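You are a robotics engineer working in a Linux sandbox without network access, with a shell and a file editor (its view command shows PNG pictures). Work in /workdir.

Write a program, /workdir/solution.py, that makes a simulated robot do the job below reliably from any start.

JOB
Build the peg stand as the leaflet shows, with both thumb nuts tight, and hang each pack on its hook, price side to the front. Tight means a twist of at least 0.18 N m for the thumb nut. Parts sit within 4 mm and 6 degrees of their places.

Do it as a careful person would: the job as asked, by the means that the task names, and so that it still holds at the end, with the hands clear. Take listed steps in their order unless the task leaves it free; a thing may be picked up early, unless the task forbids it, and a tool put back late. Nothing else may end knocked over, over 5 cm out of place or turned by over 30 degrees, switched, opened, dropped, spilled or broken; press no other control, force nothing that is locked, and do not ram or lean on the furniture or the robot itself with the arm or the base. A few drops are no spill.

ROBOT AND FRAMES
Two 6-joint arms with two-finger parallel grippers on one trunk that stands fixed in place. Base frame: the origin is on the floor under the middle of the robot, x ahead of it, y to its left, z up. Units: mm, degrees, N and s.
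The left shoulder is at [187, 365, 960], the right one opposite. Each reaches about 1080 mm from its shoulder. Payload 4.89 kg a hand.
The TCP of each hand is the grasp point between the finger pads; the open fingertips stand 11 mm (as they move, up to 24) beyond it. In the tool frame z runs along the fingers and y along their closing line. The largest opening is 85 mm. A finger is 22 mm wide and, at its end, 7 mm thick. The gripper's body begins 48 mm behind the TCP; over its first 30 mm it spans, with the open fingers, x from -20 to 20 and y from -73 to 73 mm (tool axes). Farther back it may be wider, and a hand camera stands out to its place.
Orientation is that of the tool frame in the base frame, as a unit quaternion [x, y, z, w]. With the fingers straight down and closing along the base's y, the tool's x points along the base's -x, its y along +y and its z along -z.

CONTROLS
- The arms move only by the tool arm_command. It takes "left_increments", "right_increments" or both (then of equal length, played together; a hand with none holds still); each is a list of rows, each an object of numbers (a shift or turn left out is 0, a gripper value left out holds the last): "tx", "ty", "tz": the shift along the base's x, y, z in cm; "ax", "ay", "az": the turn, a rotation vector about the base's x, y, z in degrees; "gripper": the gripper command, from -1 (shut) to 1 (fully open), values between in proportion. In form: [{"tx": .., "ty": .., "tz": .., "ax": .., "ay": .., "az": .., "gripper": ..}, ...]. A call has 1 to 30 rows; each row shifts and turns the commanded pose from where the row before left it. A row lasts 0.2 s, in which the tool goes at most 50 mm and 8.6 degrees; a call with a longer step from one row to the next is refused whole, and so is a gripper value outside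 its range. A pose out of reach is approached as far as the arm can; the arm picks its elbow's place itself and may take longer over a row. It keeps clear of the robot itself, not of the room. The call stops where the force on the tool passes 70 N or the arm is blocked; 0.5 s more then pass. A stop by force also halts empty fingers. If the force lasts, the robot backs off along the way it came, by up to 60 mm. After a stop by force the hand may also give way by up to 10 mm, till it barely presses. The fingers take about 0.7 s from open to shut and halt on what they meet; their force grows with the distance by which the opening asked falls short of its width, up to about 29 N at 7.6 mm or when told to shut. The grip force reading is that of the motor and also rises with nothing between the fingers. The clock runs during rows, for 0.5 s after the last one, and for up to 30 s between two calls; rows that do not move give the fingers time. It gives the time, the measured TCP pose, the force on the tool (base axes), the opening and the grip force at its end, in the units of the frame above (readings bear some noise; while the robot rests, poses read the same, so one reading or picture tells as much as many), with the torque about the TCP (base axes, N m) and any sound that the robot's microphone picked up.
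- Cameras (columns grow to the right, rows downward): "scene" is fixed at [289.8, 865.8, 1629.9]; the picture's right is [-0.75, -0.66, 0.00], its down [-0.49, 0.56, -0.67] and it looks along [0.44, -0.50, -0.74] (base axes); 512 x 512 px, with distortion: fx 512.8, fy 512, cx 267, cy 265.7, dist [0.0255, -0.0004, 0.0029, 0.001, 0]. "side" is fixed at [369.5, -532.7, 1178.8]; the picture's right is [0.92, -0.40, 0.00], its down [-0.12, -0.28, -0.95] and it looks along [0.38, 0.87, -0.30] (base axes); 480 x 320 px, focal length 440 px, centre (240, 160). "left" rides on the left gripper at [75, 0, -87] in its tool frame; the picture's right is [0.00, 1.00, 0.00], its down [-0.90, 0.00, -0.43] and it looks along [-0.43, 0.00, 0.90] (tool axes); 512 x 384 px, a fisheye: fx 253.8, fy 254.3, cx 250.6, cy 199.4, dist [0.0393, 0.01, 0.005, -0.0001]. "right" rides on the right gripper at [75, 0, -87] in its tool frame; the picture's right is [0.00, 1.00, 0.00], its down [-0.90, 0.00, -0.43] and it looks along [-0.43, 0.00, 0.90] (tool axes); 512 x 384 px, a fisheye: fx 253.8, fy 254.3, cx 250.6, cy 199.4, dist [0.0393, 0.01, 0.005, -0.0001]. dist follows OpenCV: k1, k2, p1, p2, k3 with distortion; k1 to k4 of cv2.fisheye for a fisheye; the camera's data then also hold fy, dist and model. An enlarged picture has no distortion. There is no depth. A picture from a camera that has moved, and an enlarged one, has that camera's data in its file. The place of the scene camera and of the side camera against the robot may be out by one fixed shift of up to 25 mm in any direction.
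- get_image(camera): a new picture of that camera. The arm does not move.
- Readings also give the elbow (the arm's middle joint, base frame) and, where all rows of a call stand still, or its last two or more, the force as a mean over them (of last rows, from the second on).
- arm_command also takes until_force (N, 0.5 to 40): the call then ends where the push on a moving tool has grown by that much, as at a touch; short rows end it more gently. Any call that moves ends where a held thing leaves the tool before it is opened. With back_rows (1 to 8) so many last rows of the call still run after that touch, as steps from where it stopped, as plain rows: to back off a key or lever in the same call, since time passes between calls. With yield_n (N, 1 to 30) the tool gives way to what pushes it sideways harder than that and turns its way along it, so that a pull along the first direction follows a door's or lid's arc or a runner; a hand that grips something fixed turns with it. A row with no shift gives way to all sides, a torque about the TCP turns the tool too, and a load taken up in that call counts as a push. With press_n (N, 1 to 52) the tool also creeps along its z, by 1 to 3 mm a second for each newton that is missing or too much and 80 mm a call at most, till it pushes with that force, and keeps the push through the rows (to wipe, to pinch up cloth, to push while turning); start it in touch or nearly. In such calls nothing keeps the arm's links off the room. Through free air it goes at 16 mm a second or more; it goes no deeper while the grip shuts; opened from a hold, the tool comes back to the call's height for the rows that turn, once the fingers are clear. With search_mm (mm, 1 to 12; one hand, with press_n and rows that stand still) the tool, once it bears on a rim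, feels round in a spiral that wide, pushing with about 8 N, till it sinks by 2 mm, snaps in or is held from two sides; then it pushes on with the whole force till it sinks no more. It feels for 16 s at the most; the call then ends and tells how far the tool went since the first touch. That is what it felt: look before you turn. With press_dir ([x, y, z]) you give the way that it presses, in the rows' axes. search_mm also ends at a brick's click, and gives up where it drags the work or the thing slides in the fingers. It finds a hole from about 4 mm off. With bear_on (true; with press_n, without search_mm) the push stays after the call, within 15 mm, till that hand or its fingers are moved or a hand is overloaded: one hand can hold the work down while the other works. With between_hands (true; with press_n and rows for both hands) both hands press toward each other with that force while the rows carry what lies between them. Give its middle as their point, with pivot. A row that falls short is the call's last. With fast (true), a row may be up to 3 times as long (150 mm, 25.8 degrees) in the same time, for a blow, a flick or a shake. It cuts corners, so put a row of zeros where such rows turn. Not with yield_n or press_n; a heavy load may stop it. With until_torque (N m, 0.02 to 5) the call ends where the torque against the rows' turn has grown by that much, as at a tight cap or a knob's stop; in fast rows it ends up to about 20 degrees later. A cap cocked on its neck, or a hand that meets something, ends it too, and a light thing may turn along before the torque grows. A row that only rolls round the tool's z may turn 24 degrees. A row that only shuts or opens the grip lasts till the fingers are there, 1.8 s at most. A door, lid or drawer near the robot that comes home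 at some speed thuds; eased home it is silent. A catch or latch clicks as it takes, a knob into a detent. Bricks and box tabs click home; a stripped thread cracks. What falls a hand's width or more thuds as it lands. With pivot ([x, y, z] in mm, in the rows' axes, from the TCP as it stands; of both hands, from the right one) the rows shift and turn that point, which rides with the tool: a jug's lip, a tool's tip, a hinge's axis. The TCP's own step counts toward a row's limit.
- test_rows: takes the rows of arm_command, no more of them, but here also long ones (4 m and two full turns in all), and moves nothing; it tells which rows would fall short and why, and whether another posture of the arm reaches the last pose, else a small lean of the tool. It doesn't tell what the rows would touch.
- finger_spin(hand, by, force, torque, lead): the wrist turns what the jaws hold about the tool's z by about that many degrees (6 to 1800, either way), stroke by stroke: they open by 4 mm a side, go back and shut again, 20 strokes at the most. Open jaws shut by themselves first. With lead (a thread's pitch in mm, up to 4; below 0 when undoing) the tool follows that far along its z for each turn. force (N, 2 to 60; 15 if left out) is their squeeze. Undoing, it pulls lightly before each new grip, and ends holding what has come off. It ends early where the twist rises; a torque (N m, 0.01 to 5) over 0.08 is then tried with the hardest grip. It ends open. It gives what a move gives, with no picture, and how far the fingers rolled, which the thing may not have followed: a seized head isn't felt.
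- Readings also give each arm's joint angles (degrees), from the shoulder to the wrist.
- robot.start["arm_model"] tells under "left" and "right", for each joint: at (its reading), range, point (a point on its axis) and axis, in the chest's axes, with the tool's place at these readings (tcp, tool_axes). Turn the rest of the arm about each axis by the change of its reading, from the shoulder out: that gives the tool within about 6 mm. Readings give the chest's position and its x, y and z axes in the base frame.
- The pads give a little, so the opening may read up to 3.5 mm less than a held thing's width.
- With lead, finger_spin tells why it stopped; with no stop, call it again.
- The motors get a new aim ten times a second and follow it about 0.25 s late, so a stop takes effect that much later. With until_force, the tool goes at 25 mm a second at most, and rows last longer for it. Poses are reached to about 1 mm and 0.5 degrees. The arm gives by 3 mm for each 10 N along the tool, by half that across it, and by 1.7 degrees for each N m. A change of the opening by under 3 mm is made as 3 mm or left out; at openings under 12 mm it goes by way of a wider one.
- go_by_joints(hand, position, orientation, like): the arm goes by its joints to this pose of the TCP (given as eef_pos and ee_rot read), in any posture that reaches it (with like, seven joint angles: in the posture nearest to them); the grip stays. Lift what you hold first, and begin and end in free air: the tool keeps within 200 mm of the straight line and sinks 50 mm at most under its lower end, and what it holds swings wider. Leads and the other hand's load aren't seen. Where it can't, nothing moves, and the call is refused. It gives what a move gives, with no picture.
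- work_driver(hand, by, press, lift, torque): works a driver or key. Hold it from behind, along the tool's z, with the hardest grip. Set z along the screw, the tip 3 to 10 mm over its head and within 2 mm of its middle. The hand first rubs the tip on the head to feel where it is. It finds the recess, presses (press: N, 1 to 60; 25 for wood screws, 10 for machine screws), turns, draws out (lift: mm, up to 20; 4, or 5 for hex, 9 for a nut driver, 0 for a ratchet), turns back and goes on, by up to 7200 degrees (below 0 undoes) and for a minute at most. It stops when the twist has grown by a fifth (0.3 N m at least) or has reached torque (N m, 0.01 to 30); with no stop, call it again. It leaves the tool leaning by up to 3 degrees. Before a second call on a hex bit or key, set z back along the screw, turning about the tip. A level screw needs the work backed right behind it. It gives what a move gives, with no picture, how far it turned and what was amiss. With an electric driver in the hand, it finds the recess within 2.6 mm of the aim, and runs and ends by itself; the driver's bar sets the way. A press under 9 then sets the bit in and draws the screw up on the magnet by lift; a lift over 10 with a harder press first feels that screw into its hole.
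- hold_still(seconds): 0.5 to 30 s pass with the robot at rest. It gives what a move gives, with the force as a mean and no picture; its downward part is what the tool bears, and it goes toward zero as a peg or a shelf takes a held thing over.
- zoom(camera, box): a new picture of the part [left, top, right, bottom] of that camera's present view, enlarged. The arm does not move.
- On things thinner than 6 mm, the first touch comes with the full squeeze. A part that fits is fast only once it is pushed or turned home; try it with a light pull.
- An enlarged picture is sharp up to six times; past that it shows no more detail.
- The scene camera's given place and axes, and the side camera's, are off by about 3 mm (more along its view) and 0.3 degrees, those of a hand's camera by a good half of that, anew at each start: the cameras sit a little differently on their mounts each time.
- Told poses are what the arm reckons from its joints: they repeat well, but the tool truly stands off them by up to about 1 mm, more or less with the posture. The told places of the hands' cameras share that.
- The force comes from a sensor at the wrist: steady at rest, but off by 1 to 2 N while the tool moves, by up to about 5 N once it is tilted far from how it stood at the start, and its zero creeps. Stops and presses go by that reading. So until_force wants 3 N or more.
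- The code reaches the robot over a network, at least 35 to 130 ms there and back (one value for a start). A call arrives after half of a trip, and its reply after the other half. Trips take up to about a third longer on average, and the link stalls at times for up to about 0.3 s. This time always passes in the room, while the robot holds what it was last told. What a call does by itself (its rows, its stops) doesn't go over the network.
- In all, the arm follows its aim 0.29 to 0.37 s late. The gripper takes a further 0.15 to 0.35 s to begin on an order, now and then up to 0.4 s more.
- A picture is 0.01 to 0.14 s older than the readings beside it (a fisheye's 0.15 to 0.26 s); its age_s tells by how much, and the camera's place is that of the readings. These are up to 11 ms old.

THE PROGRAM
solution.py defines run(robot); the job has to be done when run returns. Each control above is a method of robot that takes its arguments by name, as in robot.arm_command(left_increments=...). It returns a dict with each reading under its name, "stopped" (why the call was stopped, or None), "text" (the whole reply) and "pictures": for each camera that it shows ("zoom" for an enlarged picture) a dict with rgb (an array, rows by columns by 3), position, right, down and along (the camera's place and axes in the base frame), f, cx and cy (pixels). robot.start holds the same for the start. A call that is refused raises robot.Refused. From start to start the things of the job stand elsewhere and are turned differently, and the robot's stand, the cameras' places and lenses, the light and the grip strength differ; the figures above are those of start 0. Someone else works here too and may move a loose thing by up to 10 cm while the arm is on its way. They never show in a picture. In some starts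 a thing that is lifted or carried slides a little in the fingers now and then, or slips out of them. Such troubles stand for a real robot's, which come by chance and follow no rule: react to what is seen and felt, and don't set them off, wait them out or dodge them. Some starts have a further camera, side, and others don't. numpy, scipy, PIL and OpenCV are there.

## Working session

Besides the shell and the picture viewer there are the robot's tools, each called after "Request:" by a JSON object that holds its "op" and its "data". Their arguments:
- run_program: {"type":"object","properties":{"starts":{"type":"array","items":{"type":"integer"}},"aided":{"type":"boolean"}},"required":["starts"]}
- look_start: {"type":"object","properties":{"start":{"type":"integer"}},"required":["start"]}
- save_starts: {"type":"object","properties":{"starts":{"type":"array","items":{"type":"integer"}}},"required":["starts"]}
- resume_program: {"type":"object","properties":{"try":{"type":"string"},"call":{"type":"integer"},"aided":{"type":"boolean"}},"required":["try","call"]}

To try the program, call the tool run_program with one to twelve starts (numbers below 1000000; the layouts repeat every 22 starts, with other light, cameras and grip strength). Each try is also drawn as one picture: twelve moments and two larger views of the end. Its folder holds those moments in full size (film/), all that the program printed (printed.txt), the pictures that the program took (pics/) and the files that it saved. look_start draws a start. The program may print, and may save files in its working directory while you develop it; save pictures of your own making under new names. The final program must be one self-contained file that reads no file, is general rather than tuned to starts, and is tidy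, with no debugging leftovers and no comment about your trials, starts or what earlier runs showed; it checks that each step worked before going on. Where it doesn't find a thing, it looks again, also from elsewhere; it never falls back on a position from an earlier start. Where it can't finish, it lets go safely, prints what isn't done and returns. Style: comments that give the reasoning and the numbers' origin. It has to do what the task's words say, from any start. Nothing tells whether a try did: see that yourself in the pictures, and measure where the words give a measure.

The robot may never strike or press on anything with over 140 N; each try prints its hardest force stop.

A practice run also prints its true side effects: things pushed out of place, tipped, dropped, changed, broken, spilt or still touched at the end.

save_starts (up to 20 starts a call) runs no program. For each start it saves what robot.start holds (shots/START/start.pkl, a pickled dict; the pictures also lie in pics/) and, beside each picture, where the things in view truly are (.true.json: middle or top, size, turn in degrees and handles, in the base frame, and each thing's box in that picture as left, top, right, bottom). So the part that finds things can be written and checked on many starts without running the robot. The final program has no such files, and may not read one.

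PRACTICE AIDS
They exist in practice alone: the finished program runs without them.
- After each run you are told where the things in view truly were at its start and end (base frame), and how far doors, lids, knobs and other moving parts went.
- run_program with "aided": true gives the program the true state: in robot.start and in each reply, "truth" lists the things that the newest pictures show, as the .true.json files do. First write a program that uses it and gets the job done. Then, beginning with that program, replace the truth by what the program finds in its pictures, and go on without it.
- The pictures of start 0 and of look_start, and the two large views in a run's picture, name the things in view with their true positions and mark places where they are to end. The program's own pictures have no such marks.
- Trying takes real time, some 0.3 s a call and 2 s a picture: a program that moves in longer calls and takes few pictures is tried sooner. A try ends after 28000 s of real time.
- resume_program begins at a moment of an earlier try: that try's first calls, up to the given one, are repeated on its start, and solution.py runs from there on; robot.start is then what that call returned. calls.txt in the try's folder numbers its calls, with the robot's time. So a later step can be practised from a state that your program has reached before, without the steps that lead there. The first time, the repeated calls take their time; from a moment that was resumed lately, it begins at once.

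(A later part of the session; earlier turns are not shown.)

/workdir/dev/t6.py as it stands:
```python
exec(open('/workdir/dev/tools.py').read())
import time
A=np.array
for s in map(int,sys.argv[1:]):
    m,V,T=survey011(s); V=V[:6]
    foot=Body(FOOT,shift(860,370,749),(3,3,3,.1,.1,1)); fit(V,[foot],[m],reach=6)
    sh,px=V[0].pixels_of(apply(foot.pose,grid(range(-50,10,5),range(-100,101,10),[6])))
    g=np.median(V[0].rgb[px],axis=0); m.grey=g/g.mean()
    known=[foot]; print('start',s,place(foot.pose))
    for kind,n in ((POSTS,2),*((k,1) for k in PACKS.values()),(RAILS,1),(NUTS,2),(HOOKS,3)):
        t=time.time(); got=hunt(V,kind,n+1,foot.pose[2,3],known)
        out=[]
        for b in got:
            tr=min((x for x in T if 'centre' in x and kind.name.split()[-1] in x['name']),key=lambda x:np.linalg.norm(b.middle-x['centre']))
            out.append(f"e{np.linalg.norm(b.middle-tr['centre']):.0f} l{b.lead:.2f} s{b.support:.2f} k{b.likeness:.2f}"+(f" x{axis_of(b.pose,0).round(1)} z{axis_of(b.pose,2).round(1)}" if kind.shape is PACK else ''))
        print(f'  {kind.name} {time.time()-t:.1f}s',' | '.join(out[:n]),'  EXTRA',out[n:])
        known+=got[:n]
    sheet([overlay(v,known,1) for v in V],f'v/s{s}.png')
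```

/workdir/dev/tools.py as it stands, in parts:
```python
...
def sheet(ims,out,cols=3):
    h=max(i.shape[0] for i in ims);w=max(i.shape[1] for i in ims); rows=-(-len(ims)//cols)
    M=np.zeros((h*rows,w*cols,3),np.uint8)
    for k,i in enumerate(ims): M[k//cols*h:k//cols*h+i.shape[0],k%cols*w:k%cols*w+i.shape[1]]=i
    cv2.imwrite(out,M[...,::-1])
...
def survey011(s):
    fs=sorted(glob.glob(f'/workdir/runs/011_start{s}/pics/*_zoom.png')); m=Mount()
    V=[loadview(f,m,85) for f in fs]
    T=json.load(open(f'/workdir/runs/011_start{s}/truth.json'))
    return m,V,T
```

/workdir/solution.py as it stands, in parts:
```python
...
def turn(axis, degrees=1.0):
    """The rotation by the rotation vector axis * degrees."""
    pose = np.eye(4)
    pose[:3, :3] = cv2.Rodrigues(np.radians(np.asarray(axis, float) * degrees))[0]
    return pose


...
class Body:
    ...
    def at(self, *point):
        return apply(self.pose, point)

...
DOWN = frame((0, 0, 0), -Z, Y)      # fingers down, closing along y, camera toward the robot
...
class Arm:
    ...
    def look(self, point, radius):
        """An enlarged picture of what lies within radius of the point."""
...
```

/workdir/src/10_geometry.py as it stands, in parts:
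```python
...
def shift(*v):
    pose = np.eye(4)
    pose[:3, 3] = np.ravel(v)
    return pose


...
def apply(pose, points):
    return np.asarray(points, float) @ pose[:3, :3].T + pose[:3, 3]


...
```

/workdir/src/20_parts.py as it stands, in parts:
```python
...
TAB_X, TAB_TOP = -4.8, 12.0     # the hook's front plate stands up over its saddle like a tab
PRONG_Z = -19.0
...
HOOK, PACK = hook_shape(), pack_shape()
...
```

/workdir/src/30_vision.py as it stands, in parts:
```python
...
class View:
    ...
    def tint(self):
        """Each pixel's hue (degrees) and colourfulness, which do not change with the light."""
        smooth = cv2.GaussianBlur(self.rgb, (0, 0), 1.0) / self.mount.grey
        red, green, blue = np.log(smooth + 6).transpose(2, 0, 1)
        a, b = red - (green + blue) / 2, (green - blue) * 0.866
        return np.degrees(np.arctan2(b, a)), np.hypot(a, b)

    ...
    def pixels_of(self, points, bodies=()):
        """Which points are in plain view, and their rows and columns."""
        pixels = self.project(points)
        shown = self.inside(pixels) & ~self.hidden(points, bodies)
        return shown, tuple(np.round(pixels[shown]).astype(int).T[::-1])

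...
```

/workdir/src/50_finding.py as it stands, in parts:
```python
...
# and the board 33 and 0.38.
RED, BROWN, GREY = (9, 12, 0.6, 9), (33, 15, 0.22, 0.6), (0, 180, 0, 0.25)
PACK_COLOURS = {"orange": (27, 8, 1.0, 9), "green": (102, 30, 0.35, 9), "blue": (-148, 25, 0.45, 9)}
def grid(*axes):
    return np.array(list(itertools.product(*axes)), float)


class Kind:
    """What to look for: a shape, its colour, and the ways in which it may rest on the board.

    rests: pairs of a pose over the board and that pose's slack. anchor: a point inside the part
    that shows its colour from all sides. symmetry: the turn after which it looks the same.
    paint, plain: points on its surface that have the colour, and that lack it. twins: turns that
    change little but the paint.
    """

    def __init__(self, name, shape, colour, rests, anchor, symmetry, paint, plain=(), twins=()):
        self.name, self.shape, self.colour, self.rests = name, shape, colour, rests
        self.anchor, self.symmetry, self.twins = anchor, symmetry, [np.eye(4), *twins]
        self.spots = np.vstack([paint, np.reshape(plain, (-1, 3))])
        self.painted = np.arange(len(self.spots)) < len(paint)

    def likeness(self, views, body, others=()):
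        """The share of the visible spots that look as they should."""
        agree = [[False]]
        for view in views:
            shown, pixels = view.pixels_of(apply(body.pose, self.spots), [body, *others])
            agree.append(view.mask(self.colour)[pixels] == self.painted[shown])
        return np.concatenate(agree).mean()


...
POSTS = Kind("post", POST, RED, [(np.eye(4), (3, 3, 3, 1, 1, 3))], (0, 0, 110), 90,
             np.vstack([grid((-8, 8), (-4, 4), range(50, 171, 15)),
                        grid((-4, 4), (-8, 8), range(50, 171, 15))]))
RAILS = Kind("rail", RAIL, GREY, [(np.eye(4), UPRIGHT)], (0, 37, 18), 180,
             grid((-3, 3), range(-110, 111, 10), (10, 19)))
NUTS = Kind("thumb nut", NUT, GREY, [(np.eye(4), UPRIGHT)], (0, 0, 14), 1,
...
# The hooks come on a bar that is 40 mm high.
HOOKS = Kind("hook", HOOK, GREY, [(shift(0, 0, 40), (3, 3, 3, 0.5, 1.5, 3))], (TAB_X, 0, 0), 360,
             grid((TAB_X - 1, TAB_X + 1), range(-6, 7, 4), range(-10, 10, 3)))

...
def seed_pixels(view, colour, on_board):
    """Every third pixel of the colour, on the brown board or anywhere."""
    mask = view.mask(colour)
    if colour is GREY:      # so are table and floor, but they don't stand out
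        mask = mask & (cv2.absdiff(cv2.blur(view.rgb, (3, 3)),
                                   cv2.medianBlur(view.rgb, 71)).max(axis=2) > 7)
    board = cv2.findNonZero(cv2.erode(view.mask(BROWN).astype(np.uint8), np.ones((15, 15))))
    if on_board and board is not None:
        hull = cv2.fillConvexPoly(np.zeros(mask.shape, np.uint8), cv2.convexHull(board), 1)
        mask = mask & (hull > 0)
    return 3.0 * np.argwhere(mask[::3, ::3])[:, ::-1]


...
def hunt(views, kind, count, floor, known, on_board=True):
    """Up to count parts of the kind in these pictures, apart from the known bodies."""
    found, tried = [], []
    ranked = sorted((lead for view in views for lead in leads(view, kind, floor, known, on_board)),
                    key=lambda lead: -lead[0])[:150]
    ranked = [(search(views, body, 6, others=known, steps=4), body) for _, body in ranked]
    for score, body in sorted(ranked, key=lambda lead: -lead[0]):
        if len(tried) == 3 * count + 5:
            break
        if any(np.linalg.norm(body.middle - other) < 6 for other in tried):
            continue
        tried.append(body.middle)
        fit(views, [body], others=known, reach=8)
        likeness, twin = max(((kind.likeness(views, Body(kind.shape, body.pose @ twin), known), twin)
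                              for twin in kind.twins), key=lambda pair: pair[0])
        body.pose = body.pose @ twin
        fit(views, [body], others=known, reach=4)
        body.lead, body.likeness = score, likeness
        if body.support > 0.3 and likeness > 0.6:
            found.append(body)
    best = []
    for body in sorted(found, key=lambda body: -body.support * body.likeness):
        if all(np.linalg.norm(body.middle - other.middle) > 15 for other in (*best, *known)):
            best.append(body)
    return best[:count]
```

View /workdir/v/a.png

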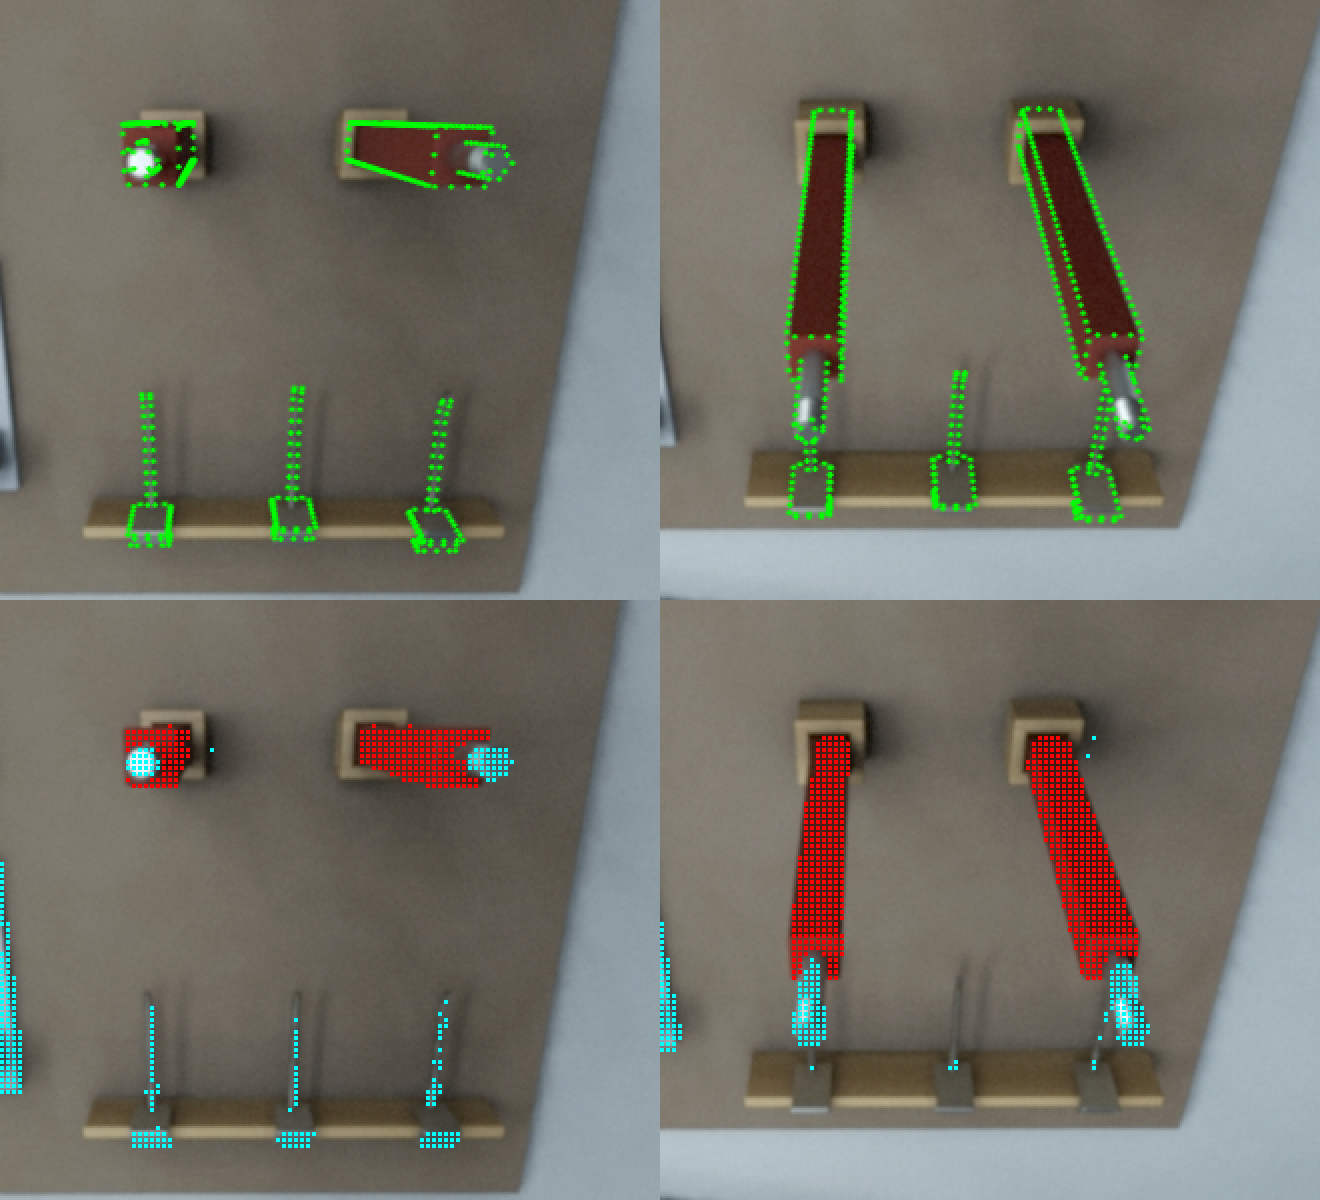

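```bash
cd /workdir && python3 - <<'EOF'
s=open('src/50_finding.py').read()
s=s.replace('''    paint, plain: points on its surface that have the colour, and that lack it. twins: turns that
    change little but the paint.''','''    paint: points that have the colour; they lie inside a part that is all of one colour, or else
    on its surface, as do the plain ones. twins: turns that change little but the paint.''')
s=s.replace('''        agree = [[False]]
        for view in views:
            shown, pixels = view.pixels_of(apply(body.pose, self.spots), [body, *others])''','''        agree, others = [[False]], others if self.painted.all() else [body, *others]
        for view in views:
            shown, pixels = view.pixels_of(apply(body.pose, self.spots), others)''')
s=s.replace('''             np.vstack([grid((-8, 8), (-4, 4), range(50, 171, 15)),
                        grid((-4, 4), (-8, 8), range(50, 171, 15))]))''','''             grid((-5, 5), (-5, 5), range(60, 171, 10)))''')
s=s.replace("grid((-3, 3), range(-110, 111, 10), (10, 19)))","grid([0], range(-110, 111, 10), (10, 15)))")
s=s.replace('''HOOKS = Kind("hook", HOOK, GREY, [(shift(0, 0, 40), (3, 3, 3, 0.5, 1.5, 3))], (TAB_X, 0, 0), 360,
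             grid((TAB_X - 1, TAB_X + 1), range(-6, 7, 4), range(-10, 10, 3)))''','''HOOKS = Kind("hook", HOOK, STEEL, [(shift(0, 0, 40), (3, 3, 3, 0.5, 1.5, 3))], (TAB_X, 0, 0), 360,
             np.vstack([grid([TAB_X], (-6, 0, 6), (-6, 0, 6)), grid(range(-60, -9, 5), [0], [PRONG_Z])]))''')
s=s.replace("RED, BROWN, GREY = (9, 12, 0.6, 9), (33, 15, 0.22, 0.6), (0, 180, 0, 0.25)","RED, BROWN = (9, 12, 0.6, 9), (33, 15, 0.22, 0.6)\nGREY, STEEL = (0, 180, 0, 0.25), (0, 180, 0, 0.55)      # steel mirrors the board")
s=s.replace('''    if colour is GREY:      # so are table and floor, but they don't stand out
        mask = mask & (cv2.absdiff(cv2.blur(view.rgb, (3, 3)),
                                   cv2.medianBlur(view.rgb, 71)).max(axis=2) > 7)
''','''    if colour in (GREY, STEEL):     # so are table and floor, but they don't stand out
        contrast = cv2.absdiff(cv2.blur(view.rgb, (3, 3)), cv2.medianBlur(view.rgb, 71))
        mask = mask & (cv2.dilate(contrast.max(axis=2), np.ones((5, 5))) > 12)
''')
s=s.replace("        if any(np.linalg.norm(body.middle - other) < 6 for other in tried):","        if any(np.linalg.norm(body.middle - other) < 4 for other in tried):")
open('src/50_finding.py','w').write(s)
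EOF
sed -i "s/+(f\" x{axis_of(b.pose,0).round(1)} z{axis_of(b.pose,2).round(1)}\" if kind.shape is PACK else '')//" dev/t6.py
(python3 dev/t6.py 1 3 6 9 > /tmp/a.txt & python3 dev/t6.py 2 5 7 10 > /tmp/b.txt; wait; cat /tmp/a.txt /tmp/b.txt)
```

```text
start 1 [859.73 370.71 749.33]
  post 3.1s e2 l0.53 s0.64 k0.97 | e2 l0.37 s0.64 k0.87   EXTRA []
  orange pack 2.9s e2 l0.62 s0.79 k0.99   EXTRA ['e54 l0.18 s0.46 k0.71']
  green pack 2.6s e2 l0.59 s0.88 k0.99   EXTRA ['e38 l0.19 s0.51 k0.72']
  blue pack 2.8s e6 l0.40 s0.51 k0.99   EXTRA ['e89 l0.18 s0.36 k0.95']
  rail 14.6s e2 l0.48 s0.79 k0.99   EXTRA ['e18 l0.25 s0.47 k0.99']
  thumb nut 0.7s e1 l0.68 s0.74 k0.99 | e1 l0.65 s0.67 k0.98   EXTRA []
  hook 16.3s e2 l0.33 s0.62 k0.98 | e3 l0.34 s0.56 k0.99 | e3 l0.23 s0.44 k0.98   EXTRA ['e434 l0.21 s0.38 k0.99']
start 3 [858.61 370.13 749.38]
  post 3.0s e2 l0.50 s0.65 k0.98 | e3 l0.36 s0.64 k0.87   EXTRA []
  orange pack 3.1s e2 l0.56 s0.82 k0.99   EXTRA ['e55 l0.26 s0.53 k0.63']
  green pack 2.3s e3 l0.57 s0.74 k0.94   EXTRA ['e55 l0.22 s0.53 k0.88']
  blue pack 4.0s e1 l0.59 s0.75 k0.89   EXTRA ['e54 l0.29 s0.43 k0.86']
  rail 13.0s e3 l0.49 s0.71 k0.99   EXTRA ['e20 l0.26 s0.42 k0.99']
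  thumb nut 0.9s e2 l0.64 s0.72 k0.98 | e2 l0.63 s0.65 k0.98   EXTRA []
  hook 16.0s e2 l0.30 s0.57 k0.98 | e3 l0.28 s0.49 k0.99 | e2 l0.17 s0.41 k0.98   EXTRA ['e137 l0.19 s0.34 k0.99']
start 6 [860.18 368.42 748.52]
  post 2.8s e1 l0.50 s0.65 k0.97 | e1 l0.40 s0.63 k0.87   EXTRA []
  orange pack 2.9s e2 l0.52 s0.84 k0.86   EXTRA ['e84 l0.16 s0.54 k0.64']
  green pack 2.6s e2 l0.25 s0.75 k0.89   EXTRA ['e65 l0.22 s0.53 k0.65']
  blue pack 4.5s e3 l0.33 s0.76 k0.94   EXTRA ['e55 l0.28 s0.39 k0.73']
  rail 13.1s e2 l0.45 s0.75 k0.99   EXTRA ['e25 l0.21 s0.41 k0.99']
  thumb nut 0.6s e2 l0.71 s0.72 k0.98 | e2 l0.68 s0.69 k0.98   EXTRA []
  hook 16.1s e2 l0.35 s0.58 k0.98 | e4 l0.33 s0.57 k0.99 | e6 l0.26 s0.43 k0.98   EXTRA ['e440 l0.25 s0.38 k0.98']
start 9 [859.91 369.7  746.73]
  post 3.4s e2 l0.49 s0.67 k0.97 | e2 l0.36 s0.65 k0.86   EXTRA []
  orange pack 3.4s e2 l0.56 s0.79 k0.93   EXTRA ['e53 l0.20 s0.54 k0.67']
  green pack 2.4s e2 l0.59 s0.78 k0.94   EXTRA ['e60 l0.21 s0.50 k0.94']
  blue pack 4.7s e1 l0.58 s0.79 k0.91   EXTRA ['e54 l0.32 s0.48 k0.88']
  rail 12.0s e1 l0.43 s0.72 k0.99   EXTRA ['e19 l0.22 s0.41 k0.99']
  thumb nut 0.7s e2 l0.23 s0.74 k0.98 | e2 l0.65 s0.69 k0.98   EXTRA []
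  hook 15.9s e3 l0.36 s0.65 k0.98 | e1 l0.30 s0.58 k0.99 | e1 l0.27 s0.47 k0.97   EXTRA ['e440 l0.22 s0.38 k0.88']
start 2 [860.4  369.45 747.59]
  post 2.8s e1 l0.49 s0.66 k0.97 | e2 l0.39 s0.63 k0.87   EXTRA []
  orange pack 3.2s e2 l0.56 s0.83 k0.99   EXTRA ['e55 l0.28 s0.52 k0.64']
  green pack 2.1s e2 l0.61 s0.80 k0.96   EXTRA ['e53 l0.30 s0.57 k0.76']
  blue pack 4.3s e2 l0.59 s0.77 k0.91   EXTRA ['e55 l0.32 s0.47 k0.86']
  rail 13.1s e0 l0.57 s0.77 k0.99   EXTRA ['e22 l0.32 s0.46 k0.99']
  thumb nut 0.7s e1 l0.15 s0.73 k0.98 | e1 l0.69 s0.69 k0.98   EXTRA []
  hook 12.9s e2 l0.37 s0.64 k0.98 | e2 l0.35 s0.57 k0.99 | e3 l0.26 s0.49 k0.97   EXTRA ['e481 l0.25 s0.42 k0.95']
start 5 [859.82 369.26 748.06]
  post 3.2s e1 l0.52 s0.72 k0.97 | e1 l0.33 s0.69 k0.88   EXTRA []
  orange pack 3.5s e2 l0.57 s0.85 k0.99   EXTRA ['e49 l0.20 s0.48 k0.78']
  green pack 2.0s e2 l0.60 s0.81 k0.93   EXTRA ['e57 l0.23 s0.56 k0.72']
  blue pack 4.5s e2 l0.57 s0.78 k0.89   EXTRA ['e58 l0.17 s0.47 k0.89']
  rail 13.5s e1 l0.60 s0.85 k0.99   EXTRA ['e18 l0.37 s0.55 k0.99']
  thumb nut 0.6s e1 l0.72 s0.74 k0.98 | e1 l0.69 s0.73 k0.98   EXTRA []
  hook 15.6s e2 l0.40 s0.64 k0.98 | e2 l0.34 s0.59 k0.99 | e2 l0.32 s0.50 k0.95   EXTRA ['e473 l0.27 s0.41 k0.94']
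start 7 [860.43 369.76 748.5 ]
  post 3.0s e1 l0.52 s0.70 k0.97 | e2 l0.31 s0.68 k0.88   EXTRA []
  orange pack 3.2s e2 l0.54 s0.84 k0.99   EXTRA ['e52 l0.31 s0.58 k0.68']
  green pack 2.4s e1 l0.58 s0.80 k0.94   EXTRA ['e57 l0.27 s0.58 k0.79']
  blue pack 4.0s e3 l0.56 s0.77 k0.94   EXTRA ['e52 l0.30 s0.47 k0.82']
  rail 13.7s e1 l0.62 s0.84 k0.99   EXTRA ['e75 l0.44 s0.63 k0.90']
  thumb nut 0.5s e0 l0.66 s0.76 k0.98 | e1 l0.64 s0.69 k0.98   EXTRA []
  hook 15.1s e3 l0.41 s0.73 k0.98 | e2 l0.38 s0.57 k0.99 | e3 l0.33 s0.55 k0.97   EXTRA ['e473 l0.28 s0.43 k0.94']
start 10 [859.33 369.6  748.53]
  post 3.0s e1 l0.46 s0.63 k0.98 | e2 l0.39 s0.60 k0.89   EXTRA []
  orange pack 3.2s e2 l0.34 s0.79 k0.95   EXTRA ['e53 l0.24 s0.43 k0.76']
  green pack 2.6s e2 l0.39 s0.78 k0.94   EXTRA ['e57 l0.28 s0.56 k0.79']
  blue pack 5.4s e1 l0.60 s0.77 k0.89   EXTRA ['e150 l0.37 s0.54 k0.76']
  rail 13.6s e2 l0.54 s0.74 k0.99   EXTRA ['e19 l0.27 s0.49 k0.99']
  thumb nut 0.8s e1 l0.68 s0.73 k0.98 | e1 l0.67 s0.67 k0.98   EXTRA []
  hook 16.4s e2 l0.32 s0.61 k0.98 | e3 l0.31 s0.55 k0.99 | e2 l0.26 s0.45 k0.97   EXTRA ['e659 l0.24 s0.38 k0.97']
```

```bash
cd /workdir
sed -n '84,200p' runs/008_start4/solution.py; cat runs/008_start4/printed.txt | cut -c1-220 | head -50
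```

```text
    st=lambda t:g.st(h,t)
    p,R=g.pose(h)
    g.move(h,p+[0,0,60]); g.move(h,None,DOWN)
    g.move(h,[860,500,1030],DOWN,grip=0.3); g.zoom(h,np.array([860,500,960]),25)
    g.move(h,[715,45,1060],DOWN)
    g.move(h,[715,45,800],DOWN)
    g.move(h,[715,45,749+2+23.2],DOWN,step=20); 
    g.grip(h,0)
    g.move(h,[715,45,1030])
    S=np.array([858,500,0.])
    g.move(h,S+[0,0,1030],rot(Z,170)@DOWN); g.move(h,S+[0,0,966+25.2+5],step=10); st('over'); print(g.r['left_joint angles'])
    g.move(h,S+[0,0,975],step=3,until_force=4); st('on');g.truth('nut')
    for i in range(9):
        j0=g.r['left_joint angles'][6]
        n=14; a=(j0+165)/n
        r=g.call('arm_command',left_increments=[dict(az=-a,tz=-0.125*a/360)]*n,until_torque=0.1); st('roll'); j1=g.r['left_joint angles'][6]; print(j0,j1)
        if r['stopped']: break
        g.grip(h,38)
        g.call('arm_command',left_increments=[dict(az=(165-j1)/n)]*n)
        g.grip(h,0)
    for i in range(10):
        r=g.call('arm_command',left_increments=[dict(az=-3),{},{}]); print(g.r['left_torque'],g.r['left_joint angles'][6],r.get('left_mean force'))
        if abs(g.r['left_torque'][2])>0.32: break
    g.grip(h,45); st('open'); del g.cmd[h]
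    g.move(h,S+[0,0,1050]); g.zoom('scene',np.array([860,370,950]),170); g.truth('nut'); g.truth('rail');g.truth('post')
12 over: p[857.4 500.3 996.6] F[-0.3, 0.7, 0.3] T[-0.07, -0.02, 0.0] w30.0 t=295.7 
[-15.3, 44.8, 0.0, 48.6, 93.3, 90.2, 154.5]
13 on: p[857.6 500.2 988.1] F[0.0, 0.2, 0.3] T[-0.03, -0.03, 0.02] w30.0 t=297.5 ["stopped in row 6 (left hand): the force on the tool changed by as much as was asked; the commanded pose now lies on the row's line, as fa
   nut [([860.0, 240.0, 964.0], -113.0, 0), ([858.0, 501.0, 971.0], 80.0, 1)]
14 roll: p[858.3 500.4 986.6] F[0.6, -0.4, -0.9] T[0.01, -0.26, 0.01] w30.0 t=300.9 
154.6 -164.7
18 roll: p[858.1 500.1 985.4] F[-0.3, -0.6, 0.1] T[-0.04, -0.03, 0.06] w29.2 t=313.1 
164.7 -165.3
22 roll: p[857.7 500.3 984.4] F[0.0, -1.2, 2.3] T[-0.02, -0.12, 0.02] w29.6 t=323.9 
165.3 -165.2
26 roll: p[857.6 499.9 982.3] F[0.1, -1.1, -0.3] T[-0.06, -0.06, 0.03] w30.0 t=333.9 
165.4 -165.1
30 roll: p[857.6 499.7 981.3] F[0.2, -1.1, 2.1] T[-0.06, -0.07, 0.01] w29.6 t=343.6 
165.2 -165.3
34 roll: p[857.5 500.1 979.6] F[0.0, -1.1, -0.3] T[-0.05, -0.06, 0.01] w29.2 t=353.8 
165.0 -164.8
38 roll: p[858.6 500.  979.6] F[0.6, 1.8, -0.6] T[-0.12, 0.0, -0.05] w30.0 t=363.0 ['stopped in row 8 (left hand): the torque grew by the amount asked; the commanded pose is now the measured one']
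164.9 5.1
[-0.01, 0.02, 0.03] 2.3 [0.84, 0.79, -0.63]
[-0.11, 0.01, 0.03] -0.7 [0.52, 0.33, -0.36]
[-0.05, -0.03, 0.02] -3.6 [1.36, 0.97, -0.53]
[-0.07, 0.04, 0.04] -6.4 [0.82, 0.68, -0.39]
[-0.06, -0.1, 0.03] -9.4 [1.08, 0.62, -0.36]
[-0.1, 0.03, 0.04] -12.7 [0.91, 0.55, -0.72]
[-0.08, -0.03, 0.05] -15.6 [1.74, 0.37, -0.36]
[-0.05, 0.01, 0.04] -18.3 [1.01, 0.18, -0.26]
[-0.04, 0.01, 0.05] -21.4 [1.4, -1.71, -0.36]
[0.05, 0.0, 0.07] -24.5 [1.82, -2.16, -0.55]
49 open: p[858.5 500.5 979.4] F[0.0, 0.5, -0.5] T[-0.03, 0.02, 0.02] w44.8 t=376.8 
   nut [([860.0, 240.0, 964.0], -113.0, 0), ([860.0, 500.0, 964.0], 80.0, 0)]
   rail [([860.0, 371.0, 942.0], -90.0, 0)]
   post [([860.0, 500.0, 860.0], -91.0, 0), ([860.0, 240.0, 860.0], -91.0, 0)]
```

```bash
cd /workdir && cat >> dev/tools.py <<'EOF'
def setgrey(m,V):
    sh,px=V[0].pixels_of(apply(shift(860,370,749),grid(range(-50,10,5),range(-100,101,10),[6])))
    g=np.median(V[0].rgb[px],axis=0); m.grey=g/g.mean()
EOF
cat > dev/t8.py <<'EOF'
exec(open('/workdir/dev/tools.py').read())
ims=[]
PR={"orange":(24,9,0.35,9),"green":(108,35,0.18,9),"blue":(-140,25,0.25,9)}
for s in (1,3,7,10):
    m,V,T=survey011(s); setgrey(m,V)
    for v in V[6:8]:
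        im=v.rgb//2
        for n,col in (('orange',(255,128,0)),('green',(0,255,0)),('blue',(60,60,255))):
            im[v.mask(PR[n])]=col
        ims.append(im)
    h,st=V[7].tint()
    for lo,hi in ((0,18),(18,40),(70,140),(-170,-110)):
        k=(h>lo)&(h<hi)&(st>0.2); print(s,(lo,hi),k.sum(),np.percentile(h[k],(10,50,90)).round(),np.percentile(st[k],(10,50,90)).round(2))
sheet(ims,'v/a.png',4)
EOF
python3 dev/t8.py; python3 -c "
import cv2;a=cv2.imread('/workdir/v/a.png');cv2.imwrite('/workdir/v/a.png',cv2.resize(a,None,fx=.75,fy=.75,interpolation=cv2.INTER_AREA))"
```

```text
1 (0, 18) 4030 [ 4.  6. 17.] [0.32 0.76 0.94]
1 (18, 40) 3801 [21. 23. 27.] [0.25 0.48 0.56]
1 (70, 140) 1818 [ 95. 101. 114.] [0.22 0.28 0.43]
1 (-170, -110) 1525 [-153. -146. -141.] [0.22 0.27 0.53]
3 (0, 18) 4147 [ 3.  7. 16.] [0.36 0.79 0.99]
3 (18, 40) 4335 [20. 23. 27.] [0.26 0.49 0.57]
3 (70, 140) 2179 [ 91.  98. 108.] [0.22 0.28 0.43]
3 (-170, -110) 1672 [-150. -143. -138.] [0.21 0.28 0.51]
7 (0, 18) 3504 [ 5.  6. 16.] [0.32 0.79 0.98]
7 (18, 40) 2984 [20. 22. 28.] [0.26 0.46 0.54]
7 (70, 140) 2246 [ 93.  98. 112.] [0.22 0.27 0.43]
7 (-170, -110) 1696 [-153. -146. -142.] [0.21 0.31 0.53]
10 (0, 18) 3077 [ 4.  9. 14.] [0.45 0.85 1.1 ]
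10 (18, 40) 4094 [21. 26. 31.] [0.26 0.53 0.72]
10 (70, 140) 2711 [ 79.  87. 100.] [0.25 0.31 0.47]
10 (-170, -110) 901 [-149. -143. -140.] [0.23 0.39 0.47]
```

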